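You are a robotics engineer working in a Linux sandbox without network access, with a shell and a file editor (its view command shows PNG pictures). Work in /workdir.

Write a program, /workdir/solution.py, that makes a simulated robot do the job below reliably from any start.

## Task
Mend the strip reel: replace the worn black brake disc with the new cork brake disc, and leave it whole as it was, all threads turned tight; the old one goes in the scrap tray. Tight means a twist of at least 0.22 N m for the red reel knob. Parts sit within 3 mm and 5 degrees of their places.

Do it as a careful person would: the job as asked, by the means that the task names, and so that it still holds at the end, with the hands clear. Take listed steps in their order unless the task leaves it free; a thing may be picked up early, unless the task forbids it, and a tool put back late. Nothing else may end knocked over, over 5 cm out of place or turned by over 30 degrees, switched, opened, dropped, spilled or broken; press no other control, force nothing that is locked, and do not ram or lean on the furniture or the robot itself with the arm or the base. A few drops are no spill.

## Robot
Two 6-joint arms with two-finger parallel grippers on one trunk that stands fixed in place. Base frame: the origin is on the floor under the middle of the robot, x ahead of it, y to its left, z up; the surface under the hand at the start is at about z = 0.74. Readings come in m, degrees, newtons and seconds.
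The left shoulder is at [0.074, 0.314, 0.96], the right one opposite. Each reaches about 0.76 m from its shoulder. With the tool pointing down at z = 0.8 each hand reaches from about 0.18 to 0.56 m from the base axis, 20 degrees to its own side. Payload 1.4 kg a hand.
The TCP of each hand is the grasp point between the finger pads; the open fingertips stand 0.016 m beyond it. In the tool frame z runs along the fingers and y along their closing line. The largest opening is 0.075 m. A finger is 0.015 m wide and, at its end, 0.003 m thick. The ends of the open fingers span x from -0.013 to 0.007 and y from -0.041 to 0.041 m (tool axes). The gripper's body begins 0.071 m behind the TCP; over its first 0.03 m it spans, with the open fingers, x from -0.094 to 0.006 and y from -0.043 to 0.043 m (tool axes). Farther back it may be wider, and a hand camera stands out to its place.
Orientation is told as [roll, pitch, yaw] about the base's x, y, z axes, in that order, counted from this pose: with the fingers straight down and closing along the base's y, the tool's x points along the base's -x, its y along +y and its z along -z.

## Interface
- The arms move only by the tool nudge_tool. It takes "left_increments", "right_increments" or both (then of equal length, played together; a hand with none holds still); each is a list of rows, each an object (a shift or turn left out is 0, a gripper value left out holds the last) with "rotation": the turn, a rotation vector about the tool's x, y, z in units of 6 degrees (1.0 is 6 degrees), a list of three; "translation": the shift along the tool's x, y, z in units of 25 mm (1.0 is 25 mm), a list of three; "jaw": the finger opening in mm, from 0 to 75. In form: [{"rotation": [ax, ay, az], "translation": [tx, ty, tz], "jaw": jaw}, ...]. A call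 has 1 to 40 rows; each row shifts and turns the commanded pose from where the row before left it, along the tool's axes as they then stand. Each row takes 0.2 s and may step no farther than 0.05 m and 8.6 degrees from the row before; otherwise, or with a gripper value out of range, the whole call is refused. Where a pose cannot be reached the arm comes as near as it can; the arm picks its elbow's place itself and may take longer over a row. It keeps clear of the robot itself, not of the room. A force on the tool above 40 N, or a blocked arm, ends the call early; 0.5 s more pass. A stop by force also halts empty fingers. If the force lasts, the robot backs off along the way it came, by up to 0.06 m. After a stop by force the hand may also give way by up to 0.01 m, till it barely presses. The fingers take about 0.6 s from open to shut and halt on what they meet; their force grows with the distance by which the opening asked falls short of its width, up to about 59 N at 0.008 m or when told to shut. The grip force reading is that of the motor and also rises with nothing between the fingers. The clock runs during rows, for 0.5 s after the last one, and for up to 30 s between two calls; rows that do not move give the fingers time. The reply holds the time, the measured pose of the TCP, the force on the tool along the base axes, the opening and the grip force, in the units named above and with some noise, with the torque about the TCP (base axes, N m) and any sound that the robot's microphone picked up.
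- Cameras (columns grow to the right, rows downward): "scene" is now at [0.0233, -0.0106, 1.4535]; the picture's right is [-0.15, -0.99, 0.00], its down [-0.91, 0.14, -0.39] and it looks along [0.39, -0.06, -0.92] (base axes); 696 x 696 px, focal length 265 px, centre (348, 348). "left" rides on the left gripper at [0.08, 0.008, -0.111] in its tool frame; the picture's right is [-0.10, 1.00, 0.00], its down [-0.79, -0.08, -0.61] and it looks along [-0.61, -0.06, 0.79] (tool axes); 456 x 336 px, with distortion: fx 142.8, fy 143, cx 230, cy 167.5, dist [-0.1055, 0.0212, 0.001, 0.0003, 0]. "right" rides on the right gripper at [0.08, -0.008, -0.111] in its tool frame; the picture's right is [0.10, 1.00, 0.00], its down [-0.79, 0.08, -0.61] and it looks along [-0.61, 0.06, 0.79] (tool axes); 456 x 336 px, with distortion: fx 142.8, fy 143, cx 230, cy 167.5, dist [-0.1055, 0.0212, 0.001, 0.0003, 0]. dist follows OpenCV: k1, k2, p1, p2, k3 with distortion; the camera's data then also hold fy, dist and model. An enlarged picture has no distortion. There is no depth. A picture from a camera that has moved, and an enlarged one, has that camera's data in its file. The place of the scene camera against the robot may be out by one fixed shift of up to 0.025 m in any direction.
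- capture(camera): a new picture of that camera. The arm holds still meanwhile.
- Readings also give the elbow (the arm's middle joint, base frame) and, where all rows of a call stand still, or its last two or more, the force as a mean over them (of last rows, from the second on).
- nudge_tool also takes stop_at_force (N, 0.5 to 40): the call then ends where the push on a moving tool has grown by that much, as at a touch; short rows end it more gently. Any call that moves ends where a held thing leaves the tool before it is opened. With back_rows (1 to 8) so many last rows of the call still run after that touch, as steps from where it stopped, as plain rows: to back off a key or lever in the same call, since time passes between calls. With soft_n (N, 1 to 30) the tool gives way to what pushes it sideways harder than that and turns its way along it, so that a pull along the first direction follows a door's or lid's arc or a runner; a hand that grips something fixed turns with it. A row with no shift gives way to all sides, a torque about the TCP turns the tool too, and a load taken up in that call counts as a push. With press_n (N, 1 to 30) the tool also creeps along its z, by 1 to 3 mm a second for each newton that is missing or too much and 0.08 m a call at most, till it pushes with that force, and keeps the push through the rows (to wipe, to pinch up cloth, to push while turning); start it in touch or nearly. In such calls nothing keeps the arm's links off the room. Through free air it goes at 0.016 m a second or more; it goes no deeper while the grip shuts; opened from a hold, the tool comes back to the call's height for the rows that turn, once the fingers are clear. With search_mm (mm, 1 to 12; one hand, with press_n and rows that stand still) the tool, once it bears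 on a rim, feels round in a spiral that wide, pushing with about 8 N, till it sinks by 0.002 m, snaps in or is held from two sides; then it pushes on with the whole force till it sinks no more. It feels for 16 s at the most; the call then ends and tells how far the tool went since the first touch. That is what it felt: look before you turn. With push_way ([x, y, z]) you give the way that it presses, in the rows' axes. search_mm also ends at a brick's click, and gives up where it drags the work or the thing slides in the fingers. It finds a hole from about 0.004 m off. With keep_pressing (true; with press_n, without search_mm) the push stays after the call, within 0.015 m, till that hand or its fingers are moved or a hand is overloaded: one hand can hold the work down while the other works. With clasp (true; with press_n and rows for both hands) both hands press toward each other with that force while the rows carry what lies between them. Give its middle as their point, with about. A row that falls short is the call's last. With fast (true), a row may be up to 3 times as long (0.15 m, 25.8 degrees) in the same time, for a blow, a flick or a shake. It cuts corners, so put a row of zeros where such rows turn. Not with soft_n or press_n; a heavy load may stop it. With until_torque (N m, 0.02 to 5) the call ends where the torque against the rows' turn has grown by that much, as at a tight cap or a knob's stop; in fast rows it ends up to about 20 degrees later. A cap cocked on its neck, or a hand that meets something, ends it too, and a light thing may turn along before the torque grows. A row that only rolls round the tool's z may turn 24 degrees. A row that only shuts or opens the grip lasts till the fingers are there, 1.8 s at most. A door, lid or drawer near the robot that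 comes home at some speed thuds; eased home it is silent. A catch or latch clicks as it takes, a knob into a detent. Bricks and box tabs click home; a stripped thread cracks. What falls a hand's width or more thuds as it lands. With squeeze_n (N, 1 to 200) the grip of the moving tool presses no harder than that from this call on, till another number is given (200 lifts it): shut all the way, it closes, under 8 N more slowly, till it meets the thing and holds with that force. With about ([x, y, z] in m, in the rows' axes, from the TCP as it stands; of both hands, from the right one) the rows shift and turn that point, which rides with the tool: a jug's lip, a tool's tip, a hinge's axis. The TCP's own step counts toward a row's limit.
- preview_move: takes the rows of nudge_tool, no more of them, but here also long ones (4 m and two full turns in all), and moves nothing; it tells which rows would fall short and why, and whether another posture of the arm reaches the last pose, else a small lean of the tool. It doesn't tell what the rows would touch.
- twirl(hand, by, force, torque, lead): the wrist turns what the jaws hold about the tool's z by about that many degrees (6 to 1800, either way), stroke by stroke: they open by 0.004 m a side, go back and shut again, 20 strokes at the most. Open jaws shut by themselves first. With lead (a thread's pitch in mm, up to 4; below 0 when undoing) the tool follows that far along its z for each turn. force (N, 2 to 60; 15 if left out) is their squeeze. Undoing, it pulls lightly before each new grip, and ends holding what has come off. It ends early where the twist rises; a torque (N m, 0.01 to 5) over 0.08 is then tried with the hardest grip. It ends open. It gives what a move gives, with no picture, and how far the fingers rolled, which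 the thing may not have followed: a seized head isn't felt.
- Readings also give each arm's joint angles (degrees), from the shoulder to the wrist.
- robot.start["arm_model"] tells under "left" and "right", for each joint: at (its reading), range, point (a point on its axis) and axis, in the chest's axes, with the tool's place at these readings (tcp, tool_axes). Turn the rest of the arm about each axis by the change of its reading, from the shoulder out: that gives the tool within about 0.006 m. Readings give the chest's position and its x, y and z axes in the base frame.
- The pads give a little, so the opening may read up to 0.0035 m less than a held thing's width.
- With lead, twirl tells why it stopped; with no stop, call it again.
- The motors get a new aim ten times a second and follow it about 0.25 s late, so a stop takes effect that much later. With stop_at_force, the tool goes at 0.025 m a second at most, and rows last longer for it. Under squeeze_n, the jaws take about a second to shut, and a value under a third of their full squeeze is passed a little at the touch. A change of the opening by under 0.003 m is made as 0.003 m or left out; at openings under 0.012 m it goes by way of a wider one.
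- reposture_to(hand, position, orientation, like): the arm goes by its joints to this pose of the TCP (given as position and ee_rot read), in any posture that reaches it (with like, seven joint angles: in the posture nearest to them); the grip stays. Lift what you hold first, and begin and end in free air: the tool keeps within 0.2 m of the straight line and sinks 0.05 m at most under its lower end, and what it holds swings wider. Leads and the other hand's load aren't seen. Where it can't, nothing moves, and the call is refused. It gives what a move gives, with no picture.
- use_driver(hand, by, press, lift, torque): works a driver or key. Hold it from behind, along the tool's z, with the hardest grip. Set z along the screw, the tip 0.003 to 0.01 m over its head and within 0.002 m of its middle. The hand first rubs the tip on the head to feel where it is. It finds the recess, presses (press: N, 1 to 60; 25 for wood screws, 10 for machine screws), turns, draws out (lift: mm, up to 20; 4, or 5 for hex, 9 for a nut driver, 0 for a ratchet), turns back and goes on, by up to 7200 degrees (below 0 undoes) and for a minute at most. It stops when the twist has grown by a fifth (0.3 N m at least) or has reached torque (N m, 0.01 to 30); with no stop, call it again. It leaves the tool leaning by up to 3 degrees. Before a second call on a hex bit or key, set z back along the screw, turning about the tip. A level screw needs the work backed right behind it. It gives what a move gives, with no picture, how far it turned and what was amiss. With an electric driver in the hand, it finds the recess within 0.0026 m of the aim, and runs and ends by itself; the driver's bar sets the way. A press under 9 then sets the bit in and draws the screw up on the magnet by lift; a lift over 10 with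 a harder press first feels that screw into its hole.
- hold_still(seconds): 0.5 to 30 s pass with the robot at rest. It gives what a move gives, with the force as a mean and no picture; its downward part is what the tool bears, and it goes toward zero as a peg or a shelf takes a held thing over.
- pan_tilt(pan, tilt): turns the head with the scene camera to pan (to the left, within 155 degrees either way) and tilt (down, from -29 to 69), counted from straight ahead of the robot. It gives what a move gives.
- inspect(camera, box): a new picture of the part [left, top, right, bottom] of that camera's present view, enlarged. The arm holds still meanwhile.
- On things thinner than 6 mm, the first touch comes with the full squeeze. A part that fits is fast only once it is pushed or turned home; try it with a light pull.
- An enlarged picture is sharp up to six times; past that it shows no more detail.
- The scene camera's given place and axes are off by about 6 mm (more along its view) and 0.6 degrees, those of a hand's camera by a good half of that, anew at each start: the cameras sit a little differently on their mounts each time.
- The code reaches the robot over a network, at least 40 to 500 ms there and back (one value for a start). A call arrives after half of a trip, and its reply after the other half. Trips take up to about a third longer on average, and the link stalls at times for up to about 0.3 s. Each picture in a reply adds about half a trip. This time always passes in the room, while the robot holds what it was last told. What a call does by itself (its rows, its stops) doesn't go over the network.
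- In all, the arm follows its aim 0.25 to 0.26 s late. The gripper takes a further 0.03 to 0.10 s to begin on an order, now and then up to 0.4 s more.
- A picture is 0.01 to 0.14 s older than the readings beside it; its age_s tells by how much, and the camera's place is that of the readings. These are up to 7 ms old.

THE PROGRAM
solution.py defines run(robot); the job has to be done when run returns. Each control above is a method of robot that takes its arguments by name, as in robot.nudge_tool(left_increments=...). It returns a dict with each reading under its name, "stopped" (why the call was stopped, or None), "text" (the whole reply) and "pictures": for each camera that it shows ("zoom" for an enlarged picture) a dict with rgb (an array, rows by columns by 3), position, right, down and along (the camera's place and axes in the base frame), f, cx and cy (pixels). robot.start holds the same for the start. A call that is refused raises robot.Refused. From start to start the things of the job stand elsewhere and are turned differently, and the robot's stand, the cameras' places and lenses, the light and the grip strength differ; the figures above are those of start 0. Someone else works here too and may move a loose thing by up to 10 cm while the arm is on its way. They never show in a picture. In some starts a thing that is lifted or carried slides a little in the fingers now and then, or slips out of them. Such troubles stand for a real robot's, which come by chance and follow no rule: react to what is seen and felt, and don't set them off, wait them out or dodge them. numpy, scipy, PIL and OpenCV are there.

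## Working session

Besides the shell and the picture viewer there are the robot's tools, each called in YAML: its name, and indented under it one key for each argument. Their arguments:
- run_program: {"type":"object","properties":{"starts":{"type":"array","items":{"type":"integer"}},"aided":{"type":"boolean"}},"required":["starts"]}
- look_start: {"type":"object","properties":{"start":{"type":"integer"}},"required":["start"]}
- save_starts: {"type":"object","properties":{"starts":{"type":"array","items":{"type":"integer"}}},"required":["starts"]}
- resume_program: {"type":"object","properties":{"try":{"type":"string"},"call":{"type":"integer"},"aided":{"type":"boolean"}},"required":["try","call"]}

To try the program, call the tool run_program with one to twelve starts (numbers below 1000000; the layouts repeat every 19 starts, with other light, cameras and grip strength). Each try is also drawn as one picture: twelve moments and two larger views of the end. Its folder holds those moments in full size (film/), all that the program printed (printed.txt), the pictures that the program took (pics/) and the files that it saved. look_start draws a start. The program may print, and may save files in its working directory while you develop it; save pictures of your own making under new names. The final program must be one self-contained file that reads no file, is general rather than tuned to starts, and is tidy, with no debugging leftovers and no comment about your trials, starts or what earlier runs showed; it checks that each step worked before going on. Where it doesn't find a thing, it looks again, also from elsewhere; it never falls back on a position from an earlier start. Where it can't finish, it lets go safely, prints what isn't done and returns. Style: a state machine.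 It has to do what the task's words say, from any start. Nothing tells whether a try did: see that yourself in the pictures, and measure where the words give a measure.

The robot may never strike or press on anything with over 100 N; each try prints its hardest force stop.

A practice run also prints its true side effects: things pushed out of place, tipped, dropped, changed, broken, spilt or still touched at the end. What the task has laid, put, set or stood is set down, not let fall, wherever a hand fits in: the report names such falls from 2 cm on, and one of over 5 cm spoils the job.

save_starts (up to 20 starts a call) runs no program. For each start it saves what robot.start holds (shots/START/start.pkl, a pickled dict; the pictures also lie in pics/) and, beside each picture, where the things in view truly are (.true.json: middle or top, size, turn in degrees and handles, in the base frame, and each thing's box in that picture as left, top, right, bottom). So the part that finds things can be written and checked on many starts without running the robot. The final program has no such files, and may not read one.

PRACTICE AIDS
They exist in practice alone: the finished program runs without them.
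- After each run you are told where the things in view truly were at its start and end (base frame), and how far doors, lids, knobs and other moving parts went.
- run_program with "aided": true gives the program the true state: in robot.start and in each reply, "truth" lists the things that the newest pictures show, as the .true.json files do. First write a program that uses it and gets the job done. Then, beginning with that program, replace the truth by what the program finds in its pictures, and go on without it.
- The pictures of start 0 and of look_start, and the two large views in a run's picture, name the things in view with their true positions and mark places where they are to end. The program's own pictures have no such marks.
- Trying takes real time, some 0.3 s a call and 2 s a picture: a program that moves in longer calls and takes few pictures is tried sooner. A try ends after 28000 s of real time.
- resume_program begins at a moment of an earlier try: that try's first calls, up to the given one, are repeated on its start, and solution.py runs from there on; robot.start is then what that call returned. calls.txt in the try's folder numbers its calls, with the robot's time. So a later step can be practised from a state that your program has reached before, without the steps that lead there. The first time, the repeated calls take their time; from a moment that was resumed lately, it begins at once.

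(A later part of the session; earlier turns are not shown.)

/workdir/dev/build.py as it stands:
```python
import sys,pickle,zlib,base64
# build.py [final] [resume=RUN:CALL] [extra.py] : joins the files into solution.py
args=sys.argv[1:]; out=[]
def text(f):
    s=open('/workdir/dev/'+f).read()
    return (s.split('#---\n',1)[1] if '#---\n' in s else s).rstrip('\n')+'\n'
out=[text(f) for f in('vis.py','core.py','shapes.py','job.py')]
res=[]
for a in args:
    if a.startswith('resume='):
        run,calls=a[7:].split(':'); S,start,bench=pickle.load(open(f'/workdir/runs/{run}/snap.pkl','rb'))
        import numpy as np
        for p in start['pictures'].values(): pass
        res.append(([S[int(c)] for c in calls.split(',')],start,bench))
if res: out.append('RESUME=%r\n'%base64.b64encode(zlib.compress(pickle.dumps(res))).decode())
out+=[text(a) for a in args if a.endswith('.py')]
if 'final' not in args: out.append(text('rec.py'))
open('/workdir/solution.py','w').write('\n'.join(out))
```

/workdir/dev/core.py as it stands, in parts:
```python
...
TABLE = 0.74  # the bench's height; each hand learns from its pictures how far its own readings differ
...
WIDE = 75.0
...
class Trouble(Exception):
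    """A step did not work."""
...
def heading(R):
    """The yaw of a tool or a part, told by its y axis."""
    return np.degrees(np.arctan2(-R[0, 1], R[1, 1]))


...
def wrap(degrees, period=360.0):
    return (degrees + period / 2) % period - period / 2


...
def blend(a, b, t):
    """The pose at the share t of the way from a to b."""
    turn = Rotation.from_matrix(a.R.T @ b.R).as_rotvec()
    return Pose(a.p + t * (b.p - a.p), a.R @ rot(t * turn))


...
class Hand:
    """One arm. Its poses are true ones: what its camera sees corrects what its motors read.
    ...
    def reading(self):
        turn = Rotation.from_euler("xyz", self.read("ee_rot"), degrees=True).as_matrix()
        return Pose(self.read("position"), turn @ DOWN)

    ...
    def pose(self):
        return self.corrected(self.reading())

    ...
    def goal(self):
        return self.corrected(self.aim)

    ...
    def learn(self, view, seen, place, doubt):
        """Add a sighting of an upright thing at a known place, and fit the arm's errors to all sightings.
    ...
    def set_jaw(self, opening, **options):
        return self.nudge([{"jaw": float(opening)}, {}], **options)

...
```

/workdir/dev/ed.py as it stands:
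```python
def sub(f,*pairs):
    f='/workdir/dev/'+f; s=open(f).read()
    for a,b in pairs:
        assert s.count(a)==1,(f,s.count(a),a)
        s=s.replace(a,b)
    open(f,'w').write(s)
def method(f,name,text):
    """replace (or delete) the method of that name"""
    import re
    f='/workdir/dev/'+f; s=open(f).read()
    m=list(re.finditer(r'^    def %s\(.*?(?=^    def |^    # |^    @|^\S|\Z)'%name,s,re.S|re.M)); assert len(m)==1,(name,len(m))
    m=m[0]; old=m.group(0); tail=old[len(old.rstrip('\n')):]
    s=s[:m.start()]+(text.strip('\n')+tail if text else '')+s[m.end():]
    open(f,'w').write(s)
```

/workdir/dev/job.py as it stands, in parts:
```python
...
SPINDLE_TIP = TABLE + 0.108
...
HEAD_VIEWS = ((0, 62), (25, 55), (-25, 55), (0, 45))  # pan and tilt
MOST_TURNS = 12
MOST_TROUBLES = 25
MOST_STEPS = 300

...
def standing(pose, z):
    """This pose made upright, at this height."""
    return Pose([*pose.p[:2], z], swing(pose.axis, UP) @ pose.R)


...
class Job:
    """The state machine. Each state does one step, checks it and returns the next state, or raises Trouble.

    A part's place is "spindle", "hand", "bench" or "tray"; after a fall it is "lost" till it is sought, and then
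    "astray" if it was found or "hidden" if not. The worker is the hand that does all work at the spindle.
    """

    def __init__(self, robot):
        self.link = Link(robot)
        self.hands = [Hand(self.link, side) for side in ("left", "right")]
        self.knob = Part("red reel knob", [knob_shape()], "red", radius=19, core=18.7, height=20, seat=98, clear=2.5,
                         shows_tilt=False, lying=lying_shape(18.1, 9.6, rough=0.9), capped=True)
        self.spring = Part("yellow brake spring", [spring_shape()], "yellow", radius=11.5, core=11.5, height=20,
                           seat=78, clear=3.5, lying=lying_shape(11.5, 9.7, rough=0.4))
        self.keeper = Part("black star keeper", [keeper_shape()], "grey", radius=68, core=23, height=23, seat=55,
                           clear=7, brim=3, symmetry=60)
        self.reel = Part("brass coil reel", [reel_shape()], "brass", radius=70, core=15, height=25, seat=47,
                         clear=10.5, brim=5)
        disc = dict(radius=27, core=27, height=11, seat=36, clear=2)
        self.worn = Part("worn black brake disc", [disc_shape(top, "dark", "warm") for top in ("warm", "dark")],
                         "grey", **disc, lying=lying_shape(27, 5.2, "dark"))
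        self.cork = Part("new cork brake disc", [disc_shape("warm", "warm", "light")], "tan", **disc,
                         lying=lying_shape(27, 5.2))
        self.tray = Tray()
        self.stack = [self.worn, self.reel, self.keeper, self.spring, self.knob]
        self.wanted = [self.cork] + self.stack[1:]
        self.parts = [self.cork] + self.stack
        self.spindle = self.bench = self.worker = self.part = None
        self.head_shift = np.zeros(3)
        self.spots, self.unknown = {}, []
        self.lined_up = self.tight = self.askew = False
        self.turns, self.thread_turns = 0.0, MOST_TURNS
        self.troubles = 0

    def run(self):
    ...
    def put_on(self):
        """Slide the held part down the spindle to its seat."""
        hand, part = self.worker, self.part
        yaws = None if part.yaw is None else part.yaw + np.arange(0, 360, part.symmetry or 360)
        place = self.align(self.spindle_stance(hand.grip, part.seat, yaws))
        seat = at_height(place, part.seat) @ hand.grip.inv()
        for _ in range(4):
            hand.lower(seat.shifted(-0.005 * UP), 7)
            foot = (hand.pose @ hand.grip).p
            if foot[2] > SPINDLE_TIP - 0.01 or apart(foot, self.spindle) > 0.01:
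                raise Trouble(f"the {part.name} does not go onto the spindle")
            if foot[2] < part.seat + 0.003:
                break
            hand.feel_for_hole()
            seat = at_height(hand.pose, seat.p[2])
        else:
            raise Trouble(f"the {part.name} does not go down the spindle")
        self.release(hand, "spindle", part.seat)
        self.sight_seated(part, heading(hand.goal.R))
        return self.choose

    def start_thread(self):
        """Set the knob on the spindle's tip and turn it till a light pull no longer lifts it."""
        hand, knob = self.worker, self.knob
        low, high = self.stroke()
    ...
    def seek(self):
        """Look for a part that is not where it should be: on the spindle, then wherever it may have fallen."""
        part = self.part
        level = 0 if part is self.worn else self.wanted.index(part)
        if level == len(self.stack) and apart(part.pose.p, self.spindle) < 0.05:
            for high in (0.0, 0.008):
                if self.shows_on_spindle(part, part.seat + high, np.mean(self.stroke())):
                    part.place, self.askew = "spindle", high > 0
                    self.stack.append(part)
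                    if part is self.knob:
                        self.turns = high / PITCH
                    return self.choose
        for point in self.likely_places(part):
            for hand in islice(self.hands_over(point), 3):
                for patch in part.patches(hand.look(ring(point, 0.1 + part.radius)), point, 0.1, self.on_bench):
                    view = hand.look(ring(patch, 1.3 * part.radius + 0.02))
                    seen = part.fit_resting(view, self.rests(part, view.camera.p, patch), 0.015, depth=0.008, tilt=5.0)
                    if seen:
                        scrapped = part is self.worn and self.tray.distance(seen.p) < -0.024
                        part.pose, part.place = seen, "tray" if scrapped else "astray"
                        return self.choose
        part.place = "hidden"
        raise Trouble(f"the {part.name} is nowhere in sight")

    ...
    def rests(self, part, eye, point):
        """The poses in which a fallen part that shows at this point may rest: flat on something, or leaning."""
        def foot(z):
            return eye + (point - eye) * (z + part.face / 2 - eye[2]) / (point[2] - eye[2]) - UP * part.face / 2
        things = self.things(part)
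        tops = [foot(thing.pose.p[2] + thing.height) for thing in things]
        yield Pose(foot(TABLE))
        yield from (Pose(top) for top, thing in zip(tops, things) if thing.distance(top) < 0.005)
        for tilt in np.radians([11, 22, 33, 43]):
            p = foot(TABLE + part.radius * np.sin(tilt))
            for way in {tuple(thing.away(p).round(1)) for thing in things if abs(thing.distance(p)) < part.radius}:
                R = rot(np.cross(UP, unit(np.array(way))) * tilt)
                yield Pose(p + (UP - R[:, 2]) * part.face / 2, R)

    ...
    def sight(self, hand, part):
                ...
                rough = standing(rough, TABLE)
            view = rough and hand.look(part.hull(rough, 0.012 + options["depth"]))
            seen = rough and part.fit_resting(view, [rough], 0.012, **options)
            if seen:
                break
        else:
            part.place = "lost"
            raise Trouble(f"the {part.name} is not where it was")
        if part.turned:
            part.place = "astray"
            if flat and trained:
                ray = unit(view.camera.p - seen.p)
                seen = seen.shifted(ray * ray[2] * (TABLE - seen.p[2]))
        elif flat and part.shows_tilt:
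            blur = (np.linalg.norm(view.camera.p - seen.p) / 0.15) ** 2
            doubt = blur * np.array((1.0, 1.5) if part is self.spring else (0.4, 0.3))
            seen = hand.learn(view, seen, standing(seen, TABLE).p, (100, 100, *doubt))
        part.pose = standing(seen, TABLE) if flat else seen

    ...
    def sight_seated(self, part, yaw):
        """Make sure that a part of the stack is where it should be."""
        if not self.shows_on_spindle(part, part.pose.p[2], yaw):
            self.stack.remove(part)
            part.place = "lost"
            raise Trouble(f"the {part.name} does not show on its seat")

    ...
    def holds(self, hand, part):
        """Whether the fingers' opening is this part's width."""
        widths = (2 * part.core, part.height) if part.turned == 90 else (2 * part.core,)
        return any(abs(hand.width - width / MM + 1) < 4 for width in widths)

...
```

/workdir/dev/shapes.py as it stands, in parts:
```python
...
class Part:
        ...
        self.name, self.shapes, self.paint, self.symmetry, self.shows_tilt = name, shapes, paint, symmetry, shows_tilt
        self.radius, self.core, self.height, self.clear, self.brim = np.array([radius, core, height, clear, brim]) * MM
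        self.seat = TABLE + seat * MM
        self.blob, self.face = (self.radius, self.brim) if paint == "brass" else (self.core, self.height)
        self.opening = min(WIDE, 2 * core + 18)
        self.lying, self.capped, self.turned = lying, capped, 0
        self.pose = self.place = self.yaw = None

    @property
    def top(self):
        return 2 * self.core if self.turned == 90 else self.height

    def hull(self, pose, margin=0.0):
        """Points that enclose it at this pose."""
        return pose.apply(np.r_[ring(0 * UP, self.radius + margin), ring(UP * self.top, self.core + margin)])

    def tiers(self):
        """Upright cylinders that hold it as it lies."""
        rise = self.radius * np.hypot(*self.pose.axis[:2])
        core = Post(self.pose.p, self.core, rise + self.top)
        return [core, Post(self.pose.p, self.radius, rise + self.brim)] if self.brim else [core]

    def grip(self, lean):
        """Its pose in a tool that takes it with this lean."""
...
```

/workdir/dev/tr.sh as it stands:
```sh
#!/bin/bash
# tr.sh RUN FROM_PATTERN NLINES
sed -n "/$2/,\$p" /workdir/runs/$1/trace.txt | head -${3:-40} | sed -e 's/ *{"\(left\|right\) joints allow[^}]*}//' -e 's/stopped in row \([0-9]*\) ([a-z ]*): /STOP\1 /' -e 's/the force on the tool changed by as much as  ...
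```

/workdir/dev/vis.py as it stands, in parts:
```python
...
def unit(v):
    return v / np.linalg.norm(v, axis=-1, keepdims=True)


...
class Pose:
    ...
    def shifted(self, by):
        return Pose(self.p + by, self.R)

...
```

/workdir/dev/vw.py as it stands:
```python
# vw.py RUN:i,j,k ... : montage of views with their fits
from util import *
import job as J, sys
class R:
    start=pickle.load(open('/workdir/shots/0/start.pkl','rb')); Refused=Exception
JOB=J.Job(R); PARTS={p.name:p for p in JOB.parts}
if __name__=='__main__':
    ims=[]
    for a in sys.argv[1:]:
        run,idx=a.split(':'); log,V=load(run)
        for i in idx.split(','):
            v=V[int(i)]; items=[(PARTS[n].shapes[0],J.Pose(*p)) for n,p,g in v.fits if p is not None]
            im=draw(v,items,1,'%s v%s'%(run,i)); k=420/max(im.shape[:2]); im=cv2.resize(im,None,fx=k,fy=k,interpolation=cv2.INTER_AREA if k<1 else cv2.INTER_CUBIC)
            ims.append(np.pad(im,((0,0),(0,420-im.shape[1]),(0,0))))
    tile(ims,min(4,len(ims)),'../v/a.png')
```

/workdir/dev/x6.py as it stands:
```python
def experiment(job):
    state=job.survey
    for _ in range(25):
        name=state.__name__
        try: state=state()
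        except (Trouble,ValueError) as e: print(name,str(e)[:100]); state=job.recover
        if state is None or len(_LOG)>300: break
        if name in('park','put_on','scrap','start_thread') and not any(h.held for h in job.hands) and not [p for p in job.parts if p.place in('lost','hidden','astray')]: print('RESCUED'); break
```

```bash
cd /workdir/dev; ./tr.sh 045_start112 '== put_on keeper' 14 190; ./tr.sh 045_start112 '== take_off keeper' 14 150; n=$(grep -c "" ../runs/045_start114/trace.txt); v=$(grep -o "fit v[0-9]* knob" ../runs/045_start114/trace.txt | tail -1 | grep -o "[0-9]*"); python3 vw.py 045_start114:81,$((v-1)),$v
```

```text
== put_on keeper call 323 t587
 #324 t592 l n15 p [380.3 78.4 888.6] yaw -31.9 F [1.8, -1.3, 0.1] Tz -0.01 w 44.6 32.1 
 fit v72 keeper [378.8 79. 864. ] d [-1. 0.4 -0.9] tilt [-0.2 1.1] yaw -34 
 spindle v73 [ 0.6 0.8 47.4]
 #327 t593 l n2 p [378.4 79.8 879.4] yaw -31.9 F [-0.6, 0.6, 0.4] Tz -0.01 w 44.6 31.9 
 #328 t594 l n2 p [378.9 79.6 877.6] yaw -31.9 F [-0.6, 0.1, -0.7] Tz 0.03 w 44.6 32.1 
 #329 t595 l n2 p [380.6 79.6 877.5] yaw -31.9 F [-0.9, 1.1, -0.2] Tz 0.0 w 44.6 31.7 
 #330 t600 l n23 sf7 p [381.5 78. 818. ] yaw -31.7 F [0.1, -0.6, 1.8] Tz 0.0 w 43.2 32.2 STOP23 force
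 #331 t602 l n2 p [381.4 77.9 817.8] yaw -31.7 F [-0.1, -1.2, 0.4] Tz 0.03 w 64.4 0.0 
 #332 t603 l n6 p [382.4 78.4 860.4] yaw -31.7 F [-0.2, 0.0, -0.4] Tz 0.03 w 64.4 0.0 
 #333 t605 l n4 p [377.5 79.3 889.1] yaw -32.0 F [1.3, -0.7, -0.2] Tz -0.04 w 64.4 0.1 
 spindle v74 [ 0.1 -0.5 47.3]
 fit v75 keeper [377.7 78.8 794.5] d [-0.9 -0.1 -0.5] tilt [-0.4 -0.5] yaw -41 
== pick_up spring call 335 t605
== take_off keeper call 165 t336
 #166 t340 l n18 p [378.6 79.6 889. ] yaw -34.6 F [-0.1, -1.0, -0.7] Tz -0.01 w 63.7 0.1 
 spindle v24 [ 0.1 0.9 47.1]
 fit v25 keeper [378.8 79.8 794.1] d [ 0.1 0.9 -0.9] tilt [ 0.2 -0.5] yaw -29 
 #169 t342 l n3 p [378.4 78.4 888.7] yaw -35.0 F [-0.7, 1.3, -0.9] Tz -0.02 w 63.7 0.0 
 #170 t343 l n2 p [377.6 79.8 877.9] yaw -34.6 F [1.4, -1.8, 0.2] Tz 0.01 w 63.7 0.0 
 #171 t344 l n2 p [379.6 78.3 878. ] yaw -34.5 F [-1.3, 0.7, 0.0] Tz -0.01 w 63.7 0.1 
 #172 t345 l n2 p [378.5 78.3 877.5] yaw -35.0 F [1.4, -0.8, 0.2] Tz -0.01 w 63.7 0.1 
 #173 t348 l n14 sf6 p [377.4 78.8 819.5] yaw -35.0 F [0.3, -0.1, 1.0] Tz 0.01 w 63.7 0.1 
 #174 t349 l n2 p [378.7 78.4 817.4] yaw -35.0 F [-1.0, 0.4, -0.1] Tz 0.02 w 63.7 0.0 
 #175 t351 l n2 {'squeeze_n': 30} p [379.2 78.9 816.9] yaw -35.0 F [-0.1, 0.3, -0.1] Tz -0.02 w 45.0 26.0 
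 #176 t354 l n10 p [379.9 78. 886.2] yaw -35.1 F [-0.7, 0.6, 0.1] Tz -0.02 w 45.0 26.0 
 fit v26 keeper [380.6 77.6 863.5] d [ 0.6 -0.5 0.4] tilt [ 0.3 -0.2] yaw -29 
== park keeper call 177 t354
```

View /workdir/v/a.png

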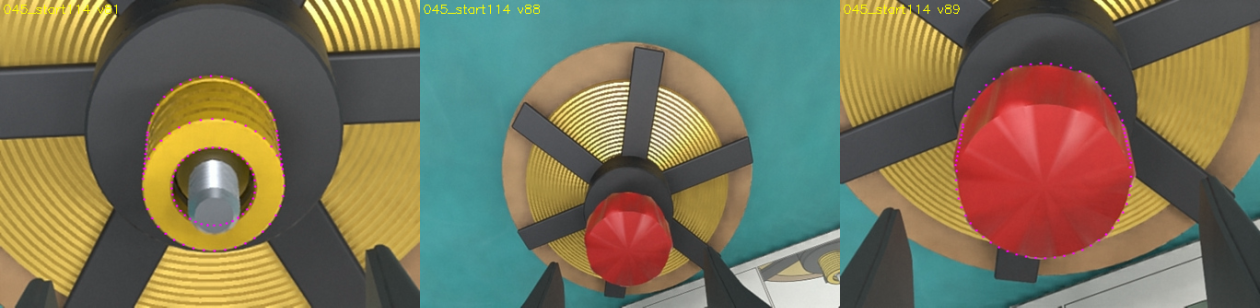

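```bash
cd /workdir/dev; python3 - <<'E'
from ed import *
sub('shapes.py',
('''    def hull(self, pose, margin=0.0):
        """Points that enclose it''','''    @property
    def twisted(self):
        """How far its arms, if it has any, are turned from the yaw at which they first stood."""
        known = self.symmetry and self.yaw is not None
        return abs(wrap(heading(self.pose.R) - self.yaw, self.symmetry)) if known else 0.0

    def hull(self, pose, margin=0.0):
        """Points that enclose it'''))
sub('job.py',
('''        self.sight_seated(part, heading(hand.goal.R))
        return self.choose
''','''        self.sight_seated(part, heading(hand.goal.R))
        if part.twisted > 3.5 and self.refits < MOST_REFITS:
            self.refits, self.askew = self.refits + 1, True
            raise Trouble(f"the {part.name} has turned in the fingers")
        return self.choose
'''),
("MOST_TURNS = 12\n","MOST_TURNS = 12\nMOST_REFITS = 2\n"),
("        self.troubles = 0\n","        self.troubles = self.refits = 0\n"))
E
python3 build.py
```

```text
(no output)
```

run_program:
  starts: [112,120,121,122,123,124,125,126]

```text
start 112: the program ran to its end; ended at 864 s after 438 calls; force stops 0; side effects: none; picture: runs/046_start112/film.png
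truly, at the start (base frame, m): new cork brake disc middle [0.198, -0.147, 0.745], turned 6.0 degrees; brass coil reel middle [0.377, 0.08, 0.799], turned -90.0 degrees; black star keeper middle [0.377, 0.08, 0.806], turned -90.0 degrees; yellow brake spring middle [0.377, 0.08, 0.828], turned -90.0 degrees; red reel knob middle [0.377, 0.08, 0.848], turned -90.0 degrees; scrap tray top [0.408, -0.077, 0.744], turned 124.0 degrees; scrap tray middle [0.408, -0.077, 0.752], turned 124.0 degrees
truly, at the end (base frame, m): new cork brake disc middle [0.377, 0.081, 0.781], turned 113.0 degrees; brass coil reel middle [0.378, 0.08, 0.799], turned -91.0 degrees; black star keeper middle [0.377, 0.081, 0.806], turned -90.0 degrees; yellow brake spring middle [0.376, 0.08, 0.828], turned -91.0 degrees; red reel knob middle [0.377, 0.08, 0.848], turned 101.0 degrees; worn black brake disc middle [0.402, -0.071, 0.749], turned 167.0 degrees; scrap tray top [0.408, -0.077, 0.744], turned 124.0 degrees; white plug middle [0.201, -0.592, 0.747], turned 1.0 degrees; yellow plug middle [0.285, -0.592, 0.747], turned 1.0 degrees
Done: the cork disc is in, the knob is tight and the worn disc lies in the tray.
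calls 438 t 864 cpu 28

start 120: the program ran to its end; ended at 920 s after 429 calls; force stops 0; side effects: none; picture: runs/046_start120/film.png
truly, at the start (base frame, m): new cork brake disc middle [0.379, -0.168, 0.745], turned 100.0 degrees; brass coil reel middle [0.427, 0.13, 0.799], turned -90.0 degrees; black star keeper middle [0.427, 0.13, 0.806], turned -90.0 degrees; yellow brake spring middle [0.427, 0.13, 0.828], turned -90.0 degrees; red reel knob middle [0.427, 0.13, 0.848], turned -90.0 degrees; scrap tray top [0.291, 0.014, 0.744], turned 9.0 degrees; scrap tray middle [0.291, 0.014, 0.752], turned 9.0 degrees
truly, at the end (base frame, m): new cork brake disc middle [0.427, 0.13, 0.781], turned -146.0 degrees; brass coil reel middle [0.428, 0.129, 0.799], turned -93.0 degrees; black star keeper middle [0.428, 0.131, 0.806], turned -90.0 degrees; yellow brake spring middle [0.428, 0.129, 0.828], turned -92.0 degrees; red reel knob middle [0.427, 0.13, 0.848], turned 90.0 degrees; worn black brake disc middle [0.288, 0.019, 0.749], turned -120.0 degrees; scrap tray top [0.291, 0.014, 0.744], turned 9.0 degrees; white plug middle [0.251, -0.542, 0.747], turned 0.0 degrees; yellow plug middle [0.335, -0.542, 0.747], turned 0.0 degrees
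pick_up: the new cork brake disc lies a little way off
Done: the cork disc is in, the knob is tight and the worn disc lies in the tray.
calls 429 t 920 cpu 27

start 121: the program ran to its end; ended at 791 s after 394 calls; force stops 0; side effects: none; picture: runs/046_start121/film.png
truly, at the start (base frame, m): new cork brake disc middle [0.341, 0.068, 0.745], turned 25.0 degrees; brass coil reel middle [0.427, 0.23, 0.799], turned -90.0 degrees; black star keeper middle [0.427, 0.23, 0.806], turned -90.0 degrees; yellow brake spring middle [0.427, 0.23, 0.828], turned -90.0 degrees; red reel knob middle [0.427, 0.23, 0.848], turned -90.0 degrees; scrap tray top [0.325, -0.104, 0.744], turned -135.0 degrees; scrap tray middle [0.325, -0.104, 0.752], turned -135.0 degrees; strip reel leaflet middle [0.678, 0.181, 0.873], turned -85.0 degrees
truly, at the end (base frame, m): new cork brake disc middle [0.427, 0.23, 0.781], turned 54.0 degrees; brass coil reel middle [0.427, 0.231, 0.799], turned -89.0 degrees; black star keeper middle [0.428, 0.23, 0.806], turned -91.0 degrees; yellow brake spring middle [0.427, 0.23, 0.828], turned -88.0 degrees; red reel knob middle [0.427, 0.23, 0.848], turned 86.0 degrees; worn black brake disc middle [0.324, -0.101, 0.749], turned 155.0 degrees; scrap tray top [0.325, -0.104, 0.744], turned -135.0 degrees; white plug middle [0.251, -0.442, 0.747], turned 0.0 degrees; yellow plug middle [0.335, -0.442, 0.747], turned 0.0 degrees
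Done: the cork disc is in, the knob is tight and the worn disc lies in the tray.
calls 394 t 791 cpu 23

start 122: the program ran to its end; ended at 809 s after 395 calls; force stops 0; side effects: none; picture: runs/046_start122/film.png
truly, at the start (base frame, m): new cork brake disc middle [0.377, 0.041, 0.745], turned -113.0 degrees; brass coil reel middle [0.377, 0.18, 0.799], turned -90.0 degrees; black star keeper middle [0.377, 0.18, 0.806], turned -90.0 degrees; yellow brake spring middle [0.377, 0.18, 0.828], turned -90.0 degrees; red reel knob middle [0.377, 0.18, 0.848], turned -90.0 degrees; scrap tray top [0.342, -0.108, 0.744], turned 110.0 degrees; scrap tray middle [0.342, -0.108, 0.752], turned 110.0 degrees; strip reel leaflet middle [0.648, 0.224, 0.873], turned -105.0 degrees
truly, at the end (base frame, m): new cork brake disc middle [0.377, 0.181, 0.781], turned -95.0 degrees; brass coil reel middle [0.377, 0.181, 0.799], turned -88.0 degrees; black star keeper middle [0.378, 0.18, 0.806], turned -90.0 degrees; yellow brake spring middle [0.378, 0.18, 0.828], turned -88.0 degrees; red reel knob middle [0.377, 0.18, 0.848], turned 88.0 degrees; worn black brake disc middle [0.342, -0.106, 0.749], turned 121.0 degrees; scrap tray top [0.342, -0.108, 0.744], turned 110.0 degrees; white plug middle [0.201, -0.492, 0.747], turned 1.0 degrees; yellow plug middle [0.285, -0.492, 0.747], turned 1.0 degrees
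Done: the cork disc is in, the knob is tight and the worn disc lies in the tray.
calls 395 t 808 cpu 25

start 123: the program ran to its end; ended at 887 s after 422 calls; force stops 0; side effects: none; picture: runs/046_start123/film.png
truly, at the start (base frame, m): new cork brake disc middle [0.358, -0.157, 0.745], turned -4.0 degrees; brass coil reel middle [0.377, 0.13, 0.799], turned -90.0 degrees; black star keeper middle [0.377, 0.13, 0.806], turned -90.0 degrees; yellow brake spring middle [0.377, 0.13, 0.828], turned -90.0 degrees; red reel knob middle [0.377, 0.13, 0.848], turned -90.0 degrees; scrap tray top [0.344, -0.035, 0.744], turned -27.0 degrees; scrap tray middle [0.344, -0.035, 0.752], turned -27.0 degrees; strip reel leaflet middle [0.605, 0.212, 0.873], turned -81.0 degrees
truly, at the end (base frame, m): new cork brake disc middle [0.378, 0.13, 0.781], turned 42.0 degrees; brass coil reel middle [0.377, 0.13, 0.799], turned -95.0 degrees; black star keeper middle [0.378, 0.13, 0.806], turned -90.0 degrees; yellow brake spring middle [0.378, 0.13, 0.828], turned -96.0 degrees; red reel knob middle [0.377, 0.13, 0.848], turned 83.0 degrees; worn black brake disc middle [0.333, -0.036, 0.749], turned -120.0 degrees; scrap tray top [0.343, -0.036, 0.744], turned -27.0 degrees; white plug middle [0.201, -0.542, 0.747], turned 0.0 degrees; yellow plug middle [0.285, -0.542, 0.747], turned 0.0 degrees
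Done: the cork disc is in, the knob is tight and the worn disc lies in the tray.
calls 422 t 887 cpu 26

start 124: the program ran to its end; ended at 883 s after 437 calls; force stops 0; side effects: none; picture: runs/046_start124/film.png
truly, at the start (base frame, m): new cork brake disc middle [0.502, -0.178, 0.745], turned 60.0 degrees; brass coil reel middle [0.477, 0.18, 0.799], turned -90.0 degrees; black star keeper middle [0.477, 0.18, 0.806], turned -90.0 degrees; yellow brake spring middle [0.477, 0.18, 0.828], turned -90.0 degrees; red reel knob middle [0.477, 0.18, 0.848], turned -90.0 degrees; scrap tray top [0.469, -0.007, 0.744], turned 2.0 degrees; scrap tray middle [0.469, -0.007, 0.752], turned 2.0 degrees
truly, at the end (base frame, m): new cork brake disc middle [0.477, 0.179, 0.781], turned 156.0 degrees; brass coil reel middle [0.477, 0.18, 0.799], turned -84.0 degrees; black star keeper middle [0.477, 0.18, 0.806], turned -89.0 degrees; yellow brake spring middle [0.477, 0.18, 0.828], turned -90.0 degrees; red reel knob middle [0.477, 0.18, 0.848], turned 90.0 degrees; worn black brake disc middle [0.464, -0.007, 0.749], turned 139.0 degrees; scrap tray top [0.469, -0.007, 0.744], turned 2.0 degrees; white plug middle [0.301, -0.492, 0.747], turned 0.0 degrees; yellow plug middle [0.385, -0.492, 0.747], turned 0.0 degrees
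Done: the cork disc is in, the knob is tight and the worn disc lies in the tray.
calls 437 t 883 cpu 26

start 125: the program ran to its end; ended at 905 s after 432 calls; force stops 0; side effects: none; picture: runs/046_start125/film.png
truly, at the start (base frame, m): new cork brake disc middle [0.419, 0.047, 0.745], turned -13.0 degrees; brass coil reel middle [0.477, 0.18, 0.799], turned -90.0 degrees; black star keeper middle [0.477, 0.18, 0.806], turned -90.0 degrees; yellow brake spring middle [0.477, 0.18, 0.828], turned -90.0 degrees; red reel knob middle [0.477, 0.18, 0.848], turned -90.0 degrees; scrap tray top [0.381, -0.142, 0.744], turned 31.0 degrees; scrap tray middle [0.381, -0.142, 0.752], turned 31.0 degrees
truly, at the end (base frame, m): new cork brake disc middle [0.478, 0.179, 0.781], turned 26.0 degrees; brass coil reel middle [0.477, 0.18, 0.799], turned -84.0 degrees; black star keeper middle [0.477, 0.18, 0.806], turned -90.0 degrees; yellow brake spring middle [0.478, 0.18, 0.828], turned -82.0 degrees; red reel knob middle [0.477, 0.18, 0.848], turned 90.0 degrees; worn black brake disc middle [0.379, -0.142, 0.749], turned -139.0 degrees; scrap tray top [0.381, -0.142, 0.744], turned 31.0 degrees; white plug middle [0.301, -0.492, 0.747], turned 0.0 degrees; yellow plug middle [0.385, -0.492, 0.747], turned 0.0 degrees
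Done: the cork disc is in, the knob is tight and the worn disc lies in the tray.
calls 432 t 905 cpu 31

start 126: the program ran to its end; ended at 858 s after 448 calls; force stops 0; side effects: none; picture: runs/046_start126/film.png
truly, at the start (base frame, m): new cork brake disc middle [0.423, 0.061, 0.745], turned 81.0 degrees; brass coil reel middle [0.377, 0.18, 0.799], turned -90.0 degrees; black star keeper middle [0.377, 0.18, 0.806], turned -90.0 degrees; red reel knob middle [0.377, 0.18, 0.848], turned -90.0 degrees; scrap tray top [0.266, 0.038, 0.744], turned -80.0 degrees; yellow plug middle [0.285, -0.492, 0.747], turned 1.0 degrees; scrap tray middle [0.266, 0.038, 0.752], turned -80.0 degrees; strip reel leaflet middle [0.62, 0.229, 0.873], turned -98.0 degrees
truly, at the end (base frame, m): new cork brake disc middle [0.377, 0.179, 0.781], turned 113.0 degrees; brass coil reel middle [0.377, 0.179, 0.799], turned -66.0 degrees; black star keeper middle [0.377, 0.18, 0.806], turned -150.0 degrees; yellow brake spring middle [0.378, 0.179, 0.828], turned -89.0 degrees; red reel knob middle [0.377, 0.18, 0.848], turned 96.0 degrees; worn black brake disc middle [0.268, 0.044, 0.749], turned -121.0 degrees; scrap tray top [0.266, 0.038, 0.744], turned -80.0 degrees; white plug middle [0.201, -0.492, 0.747], turned 1.0 degrees; yellow plug middle [0.285, -0.492, 0.747], turned 1.0 degrees
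park: the left hand was stopped on its way: stopped in row 7 (left hand): the held thing left the tool; the commanded pose is now the measured one
pick_up: the brass coil reel lies a little way off
pick_up: the left hand was stopped on its way: stopped in row 8 (left hand): the held thing left the tool; the commanded pose is now the measured one
pick_up: the left hand was stopped on its way: stopped in row 10 (left hand): the held thing left the tool; the commanded pose is now the measured one
Done: the cork disc is in, the knob is tight and the worn disc lies in the tray.
calls 448 t 858 cpu 37
```

```bash
cd /workdir/dev; python3 - <<'E'
import glob,re
for f in sorted(glob.glob('/workdir/runs/0*/trace.txt')):
    run=f.split('/')[-2]
    if run[:3] not in ('015','024','041','043','044','045','046'): continue
    L=[l.strip() for l in open(f) if l.startswith(('==','!!'))]
    for i,l in enumerate(L):
        if l.startswith('!!') and ('left the' in l or 'touch down' in l):
            short=lambda s:' '.join(s.split()[1:3]) if s.startswith('==') else '!'
            print(run,short(L[i-1]),'->',' | '.join(short(x) for x in L[i+2:i+5]))
E
grep "== put_on keeper" ../runs/046_start121/trace.txt
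cat > x7.py <<'E'
def experiment(job):
    stance=Job.spindle_stance; first=[1]
    def st(self,grip,z,yaws=None):
        if yaws is not None and first and self.part is self.keeper: first.pop(); yaws=yaws+12
        return stance(self,grip,z,yaws)
    Job.spindle_stance=st
    Job.run(job)
E
```

```text
015_start57 park knob -> seek knob | take_off spring | park spring
015_start64 park spring -> seek spring | take_off keeper | park keeper
024_start66 put_on spring -> seek spring | pick_up spring | put_on spring
024_start67 put_on keeper -> seek keeper | pick_up keeper | put_on keeper
024_start68 park knob -> seek knob | take_off spring | park spring
024_start68 pick_up keeper -> seek keeper | pick_up keeper | put_on keeper
041_start81 take_off spring -> seek spring | take_off spring | park spring
041_start81 pick_up reel -> seek reel | pick_up reel | put_on reel
041_start83 take_off spring -> seek spring | take_off spring | park spring
043_start90 pick_up disc -> seek disc | pick_up disc | scrap disc
043_start93 pick_up keeper -> seek keeper | pick_up keeper | !
043_start93 pick_up keeper -> seek keeper | pick_up keeper | put_on keeper
043_start95 park knob -> seek knob | pick_up knob | park knob
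043_start95 pick_up reel -> seek reel | pick_up reel | put_on reel
044_start106 take_off reel -> seek reel | take_off reel | park reel
044_start106 start_thread knob -> seek knob | pick_up knob | !
044_start106 park knob -> seek knob | pick_up knob | start_thread knob
044_start97 park knob -> seek knob | pick_up knob | park knob
044_start97 pick_up reel -> seek reel | pick_up reel | !
044_start97 pick_up reel -> seek reel | pick_up reel | put_on reel
044_start97 pick_up keeper -> seek keeper | pick_up keeper | put_on keeper
045_start110 take_off reel -> seek reel | take_off reel | park reel
045_start112 park knob -> seek knob | pick_up knob | park knob
046_start126 park keeper -> seek keeper | pick_up keeper | park keeper
046_start126 pick_up reel -> seek reel | pick_up reel | !
046_start126 pick_up reel -> seek reel | pick_up reel | put_on reel
== put_on keeper call 266 t498
```

```bash
cd /workdir/dev; python3 - <<'E'
from ed import *
sub('job.py',
('''            foot = (hand.pose @ hand.grip).p
            if foot[2] > SPINDLE_TIP''','''            foot = (hand.pose @ hand.grip).p
            if not self.holds(hand, part):
                raise Trouble(f"the {part.name} has left the fingers")
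            if foot[2] > SPINDLE_TIP'''),
('''part.place, self.askew = "spindle", high > 0
''','''part.place, self.askew = "spindle", high > 0 or part is not self.knob
'''),
('''The worker is the hand that does all work at the spindle.
''','''The worker is the hand that does all work at the spindle.
    Askew tells that the uppermost part on the spindle was not seated properly and has to come off again.
'''))
E
cat > x7.py <<'E'
def experiment(job):
    stance=Job.spindle_stance; first=[1]; todo={job.reel,job.spring}
    def st(self,grip,z,yaws=None):
        if yaws is not None and first and self.part is self.keeper: first.pop(); yaws=yaws+12
        return stance(self,grip,z,yaws)
    Job.spindle_stance=st
    lower=Hand.lower
    def lw(self,goal,force,step=0.003):
        if force==7 and self.held in todo:
            todo.remove(self.held); lower(self,blend(self.goal,goal,0.5),force,step)
            self.set_jaw(WIDE); self.set_jaw(0); self.aim=self.reading(); print('INJECTED'); return True
        return lower(self,goal,force,step)
    Hand.lower=lw
    Job.run(job)
E
c=$(grep "== pick_up reel" ../runs/046_start121/trace.txt | head -1 | awk '{print $5}'); echo $c; python3 build.py resume=046_start121:$c x7.py
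```

```text
230
```

resume_program:
  try: "046_start121"
  call: 230

```text
start 121: the program ran to its end; ended at 939 s after 227 calls; force stops 0; side effects: none; picture: runs/047_start121/film.png
truly, at the start (base frame, m): new cork brake disc middle [0.341, 0.068, 0.745], turned 25.0 degrees; brass coil reel middle [0.427, 0.23, 0.799], turned -90.0 degrees; black star keeper middle [0.427, 0.23, 0.806], turned -90.0 degrees; yellow brake spring middle [0.427, 0.23, 0.828], turned -90.0 degrees; red reel knob middle [0.427, 0.23, 0.848], turned -90.0 degrees; scrap tray top [0.325, -0.104, 0.744], turned -135.0 degrees; scrap tray middle [0.325, -0.104, 0.752], turned -135.0 degrees; strip reel leaflet middle [0.678, 0.181, 0.873], turned -85.0 degrees
truly, at the end (base frame, m): new cork brake disc middle [0.427, 0.229, 0.781], turned 54.0 degrees; brass coil reel middle [0.427, 0.23, 0.799], turned -89.0 degrees; black star keeper middle [0.427, 0.229, 0.806], turned -91.0 degrees; yellow brake spring middle [0.428, 0.23, 0.828], turned -80.0 degrees; red reel knob middle [0.427, 0.23, 0.848], turned 84.0 degrees; worn black brake disc middle [0.324, -0.101, 0.749], turned 155.0 degrees; scrap tray top [0.325, -0.104, 0.744], turned -135.0 degrees; white plug middle [0.251, -0.442, 0.747], turned 0.0 degrees; yellow plug middle [0.335, -0.442, 0.747], turned 0.0 degrees
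INJECTED
put_on: the brass coil reel has left the fingers
put_on: the black star keeper has turned in the fingers
INJECTED
put_on: the yellow brake spring does not go down the spindle
Done: the cork disc is in, the knob is tight and the worn disc lies in the tray.
calls 227 t 939 cpu 13
```

```bash
cd /workdir/dev; ./tr.sh 047_start121 '== put_on spring' 34 150 | sed -n '6,34p'; grep "^==\|^!!" ../runs/047_start121/trace.txt | cut -c1-40 | tr '\n' ';'
```

```text
 #111 t600 l n2 p [427.6 228. 871.3] yaw -11.1 F [-0.2, 0.0, 0.1] Tz 0.0 w 21.7 29.9 
 #112 t601 l n2 p [427.2 227.2 871.1] yaw -11.2 F [-0.6, -0.8, -0.7] Tz 0.01 w 21.7 30.5 
 #113 t604 l n8 sf7 p [426.6 226.9 852.3] yaw -11.2 F [0.5, -0.4, 0.6] Tz -0.01 w 21.7 30.6 
 #114 t605 l n2 p [426.4 227. 852.1] yaw -11.2 F [-0.4, -0.3, 0.0] Tz 0.01 w 74.5 0.1 
 #115 t608 l n2 p [426.3 226.9 852.1] yaw -11.2 F [0.4, -0.9, 0.5] Tz 0.01 w 20.3 30.2 
 #116 t625 l n2 {'press_n': 6, 'search_mm': 6} p [428.5 224.2 850.2] yaw -11.6 F [1.7, 2.8, 7.7] Tz 0.02 w 20.3 30.8 {'the left tool went since the fi
 #117 t626 l n8 sf7 p [426.9 226.4 850.7] yaw -11.8 F [-0.7, 0.6, 0.9] Tz -0.03 w 20.3 31.4 STOP3 force
 #118 t644 l n2 {'press_n': 6, 'search_mm': 6} p [430.2 226.6 849.7] yaw -11.9 F [-4.2, 1.3, 6.2] Tz 0.0 w 20.3 30.2 {'the left tool went since the fi
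 #119 t645 l n8 sf7 p [427.3 226.9 849.5] yaw -11.9 F [-1.0, 0.3, 1.1] Tz 0.01 w 20.3 30.8 STOP4 force
 #120 t662 l n2 {'press_n': 6, 'search_mm': 6} p [430.5 226.8 848.8] yaw -11.9 F [-1.6, -0.4, 6.4] Tz -0.05 w 20.3 30.4 {'the left tool went since the
 #121 t664 l n8 sf7 p [427.7 227.2 849.1] yaw -11.9 F [-0.4, 0.5, 1.6] Tz 0.01 w 20.3 30.9 STOP4 force
 #122 t681 l n2 {'press_n': 6, 'search_mm': 6} p [430.6 226.5 847.9] yaw -12.0 F [-1.2, 0.2, 6.6] Tz 0.01 w 20.3 31.6 {'the left tool went since the f
!! the yellow brake spring does not go down the spindle
== recover spring call 122 t681
== put_on spring call 122 t681
 #123 t683 l n6 p [435.3 226.8 881. ] yaw -11.3 F [1.1, 0.1, 5.4] Tz 0.01 w 20.3 30.9 
 fit v36 spring [440.7 225.9 850.5] d [ 3.6 -0.7 -12.9] tilt [-11.3 2.1] yaw -0 
 spindle v37 [ 0.6 1. 46.7]
 #126 t684 l n3 p [433.6 226.9 883.9] yaw -11.3 F [-1.9, 0.6, 0.4] Tz 0.0 w 20.3 31.0 
 #127 t685 l n2 p [430.8 228.9 883.8] yaw -11.2 F [-0.7, 0.2, -0.3] Tz -0.02 w 20.3 31.3 
 #128 t686 l n2 p [429.1 228.1 883.7] yaw -11.3 F [0.5, 0.3, -0.3] Tz 0.01 w 20.3 31.0 
 #129 t690 l n15 sf7 p [428.2 228. 849.1] yaw -11.2 F [0.0, 0.3, 0.3] Tz -0.02 w 20.3 30.4 STOP15 force
 #130 t691 l n2 p [428. 227.9 848.8] yaw -11.2 F [0.5, -0.1, 0.6] Tz 0.03 w 41.3 0.2 
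 #131 t693 l n5 p [428.9 228.4 884.4] yaw -11.2 F [0.1, 0.6, -0.7] Tz -0.02 w 41.3 0.0 
 #132 t694 l n4 p [429. 227.3 890.3] yaw -11.5 F [0.6, 0.3, 0.8] Tz 0.01 w 41.3 0.1 
 spindle v38 [-0.1 -0.5 47.1]
 fit v39 spring [429.3 227.1 818.4] d [ 0.6 -0.1 0.4] tilt [-0. 0.] yaw 0 
== pick_up knob call 134 t694
 #135 t697 l n8 p [297.7 271.4 887. ] yaw -6.6 F [1.1, -0.4, 0.5] Tz -0.01 w 55.3 0.1 
== pick_up reel call 0 t444;== put_on reel call 10 t459;!! the brass coil reel has left the fing;== recover reel call 18 t473;== seek reel call 19 t475;== take_off reel call 22 t476;== put_on reel call 32 t490;== pick_up keeper call 43 t505;== put_on keeper call 58 t528;!! the black star keeper has turned in t;== recover keeper call 69 t545;== take_off keeper call 69 t545;== put_on keeper call 80 t560;== pick_up spring call 92 t576;== put_on spring call 106 t595;!! the yellow brake spring does not go d;== recover spring call 122 t681;== put_on spring call 122 t681;== pick_up knob call 134 t694;== start_thread knob call 144 t709;== screw_down knob call 155 t728;== tighten knob call 207 t904;== check  call 223 t930;
```

```bash
cd /workdir/dev; for f in vis core shapes job; do cp $f.py old/${f}_047.py; done; python3 - <<'E'
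from ed import *
sub('job.py',("np.radians([11, 22, 33, 43])","np.radians([11, 22, 33, 43, 52, 61])"))
E
python3 build.py resume=042_start5:211 x6.py
```

```text
(no output)
```

resume_program:
  try: "042_start5"
  call: 211

```text
start 5: the program ran to its end; ended at 471 s after 29 calls; force stops 0; side effects: none; picture: runs/048_start5/film.png
truly, at the start (base frame, m): new cork brake disc middle [0.252, -0.082, 0.745], turned -161.0 degrees; brass coil reel middle [0.429, -0.104, 0.799], turned -135.0 degrees; black star keeper middle [0.429, -0.104, 0.806], turned -135.0 degrees; red reel knob middle [0.429, -0.104, 0.848], turned -135.0 degrees; scrap tray top [0.302, -0.276, 0.744], turned -48.0 degrees; scrap tray middle [0.302, -0.276, 0.752], turned -48.0 degrees; strip reel leaflet middle [0.653, -0.322, 0.873], turned -132.0 degrees
truly, at the end (base frame, m): new cork brake disc middle [0.252, -0.082, 0.745], turned -161.0 degrees; brass coil reel middle [0.319, -0.45, 0.752], turned 180.0 degrees; black star keeper middle [0.394, 0.061, 0.752], turned -94.0 degrees; yellow brake spring middle [0.317, -0.158, 0.75], turned -127.0 degrees; red reel knob middle [0.437, -0.244, 0.75], turned -72.0 degrees; worn black brake disc middle [0.429, -0.104, 0.781], turned -132.0 degrees; scrap tray top [0.302, -0.276, 0.744], turned -48.0 degrees; scrap tray middle [0.302, -0.276, 0.752], turned -48.0 degrees; strip reel leaflet middle [0.653, -0.322, 0.873], turned -132.0 degrees; yellow plug middle [-0.111, -0.514, 0.747], turned -44.0 degrees
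RESCUED
calls 29 t 471 cpu 4
```

```bash
cd /workdir/dev; python3 build.py resume=042_start9:494 x6.py
```

```text
(no output)
```

resume_program:
  try: "042_start9"
  call: 494

```text
start 9: the program ran to its end; ended at 1102 s after 80 calls; force stops 0; side effects: none; picture: runs/049_start9/film.png
truly, at the start (base frame, m): new cork brake disc middle [0.358, -0.157, 0.745], turned -4.0 degrees; brass coil reel middle [0.377, 0.13, 0.799], turned -90.0 degrees; black star keeper middle [0.377, 0.13, 0.806], turned -90.0 degrees; yellow brake spring middle [0.377, 0.13, 0.828], turned -90.0 degrees; red reel knob middle [0.377, 0.13, 0.848], turned -90.0 degrees; scrap tray top [0.344, -0.035, 0.744], turned -27.0 degrees; scrap tray middle [0.344, -0.035, 0.752], turned -27.0 degrees; strip reel leaflet middle [0.605, 0.212, 0.873], turned -81.0 degrees
truly, at the end (base frame, m): 
stand_up the fingers met something on their way down
stand_up the fingers met something on their way down
stand_up the fingers met something on their way down
stand_up the fingers met something on their way down
stand_up the hand does not get to the red reel knob
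stand_up the left hand was stopped on its way: the left forearm leant on something, up to 6 N
stand_up the fingers met something on their way down
stand_up the fingers met something on their way down
calls 80 t 1102 cpu 12
```

```bash
cd /workdir/dev; ./tr.sh 049_start9 '== stand_up' 200 150 | grep -v "^== recover" | awk 'NR<16 || /leant|^!!|^==/' | cut -c1-170 | head -44; python3 - <<'E'
import cv2,glob,numpy as np
fs=sorted(glob.glob('/workdir/runs/049_start9/film/*.png'))
ims=[cv2.imread(fs[i]) for i in (7,9,11)]
cv2.imwrite('/workdir/v/a.png',np.hstack([cv2.resize(i,(560,int(560*i.shape[0]/i.shape[1]))) for i in ims])); print([f.split('/')[-1] for f in fs])
E
```

```text
== stand_up knob call 37 t1017
 #38 t1024 l n10 p [221.9 267.6 887.5] yaw 0.2 F [-1.1, 0.5, 0.1] Tz -0.04 w 55.8 0.1 
 fit v22 knob [216.7 263.3 756.9] d [-2. -4.5 16.9] tilt [ 0. -0.] yaw 0 TURNED 180 
 #40 t1026 l n5 p [220. 263.2 803.1] yaw 0.3 F [-0.9, 1.0, 0.5] Tz -0.01 w 55.8 0.1 
 fit v23 knob [216.7 263. 754.3] d [-0.2 0.4 14.3] tilt [0. 0.] yaw 0 TURNED 180 
 #42 t1028 l n2 p [218.7 262.7 792.7] yaw 0.1 F [0.4, -0.4, 0.6] Tz 0.0 w 55.8 0.0 
 #43 t1030 l n7 sf6 p [216.8 261.9 769. ] yaw 0.2 F [-0.6, -1.0, -0.6] Tz 0.0 w 55.8 0.1 STOP7 force
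!! the fingers met something on their way down
== stand_up knob call 43 t1030
 #44 t1034 l n10 p [219.4 263.5 886.5] yaw 19.6 F [0.6, 0.5, 0.5] Tz 0.02 w 55.8 0.1 
 fit v24 knob [217.2 260.6 756.6] d [ 0.2 -1.9 16.6] tilt [-0. 0.] yaw -0 TURNED 180 
 #46 t1036 l n5 p [220.4 261.5 802.6] yaw 19.6 F [0.0, 1.0, 0.3] Tz -0.03 w 55.8 0.0 
 fit v25 knob [216.4 261.7 754.1] d [-1.3 1.5 14.1] tilt [0. 0.] yaw -0 TURNED 180 
 #48 t1038 l n2 p [218.8 262.1 793.2] yaw 20.0 F [-0.7, 0.6, 0.7] Tz -0.05 w 55.8 0.0 
 #49 t1040 l n8 sf6 p [218. 261.1 768.2] yaw 20.1 F [0.3, 1.0, -0.7] Tz 0.03 w 55.8 0.0 STOP8 force
!! the fingers met something on their way down
== stand_up knob call 49 t1040
!! the fingers met something on their way down
== stand_up knob call 55 t1051
!! the fingers met something on their way down
== stand_up knob call 62 t1062
 #65 t1070 l n5 p [218.9 265.8 804.7] yaw -39.9 F [-0.4, 0.6, 0.4] Tz 0.01 w 55.8 0.0 {'the left forearm leant on something, up to 6 N': ''}
!! the hand does not get to the red reel knob
== stand_up knob call 65 t1070
 #66 t1076 l n25 p [217.6 270. 885.9] yaw 79.7 F [0.1, -1.1, -0.4] Tz 0.0 w 55.8 0.0 {'the left forearm leant on something, up to 6 N': ''}
!! the left hand was stopped on its way: the left forearm leant on something, up to 6 N
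== stand_up knob call 66 t1076
!! the fingers met something on their way down
== stand_up knob call 73 t1086
!! the fingers met something on their way down
['00_0s.png', '01_38s.png', '02_81s.png', '03_135s.png', '04_189s.png', '05_274s.png', '06_345s.png', '07_481s.png', '08_671s.png', '09_830s.png', '10_973s.png', '11_1102s.png']
```

View /workdir/v/a.png

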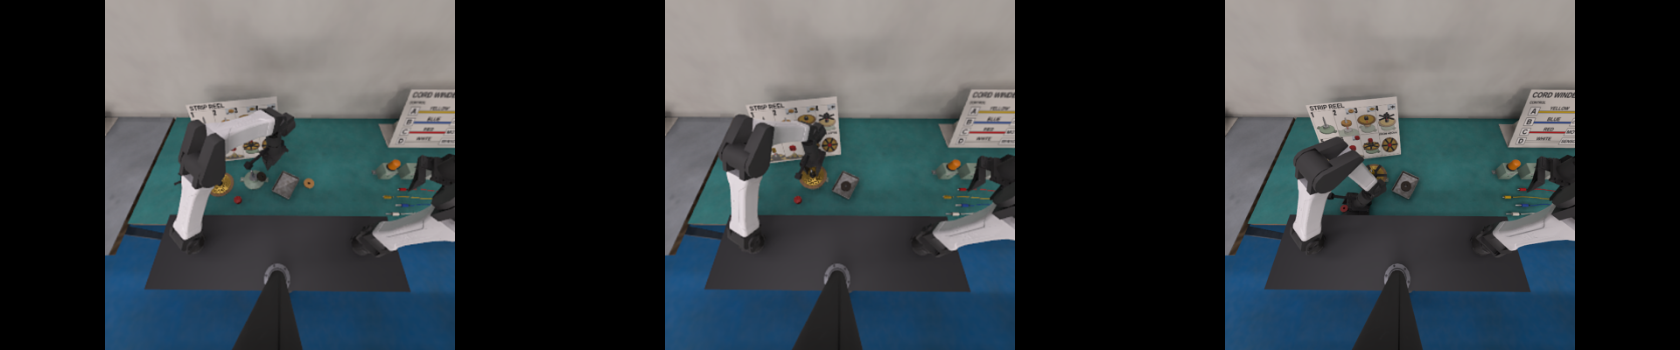

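```bash
cd /workdir/dev; python3 - <<'E'
from ed import *
sub('job.py',
('''        if part.turned:
            part.place = "astray"
            if flat and trained:
                ray = unit(view.camera.p - seen.p)
                seen = seen.shifted(ray * ray[2] * (TABLE - seen.p[2]))
        elif flat and part.shows_tilt:
            blur = (np.linalg.norm(view.camera.p - seen.p) / 0.15) ** 2
''','''        ray, blur = unit(view.camera.p - seen.p), (np.linalg.norm(view.camera.p - seen.p) / 0.15) ** 2
        if part.turned:
            part.place = "astray"
            if flat and trained:
                seen = hand.learn(view, seen, standing(seen, TABLE).p, (100, 100, 2.5 * blur, 100))
                seen = seen.shifted(ray * ray[2] * (TABLE - seen.p[2]))
        elif flat and part.shows_tilt:
'''))
E
python3 build.py resume=042_start9:494 x6.py
```

```text
(no output)
```

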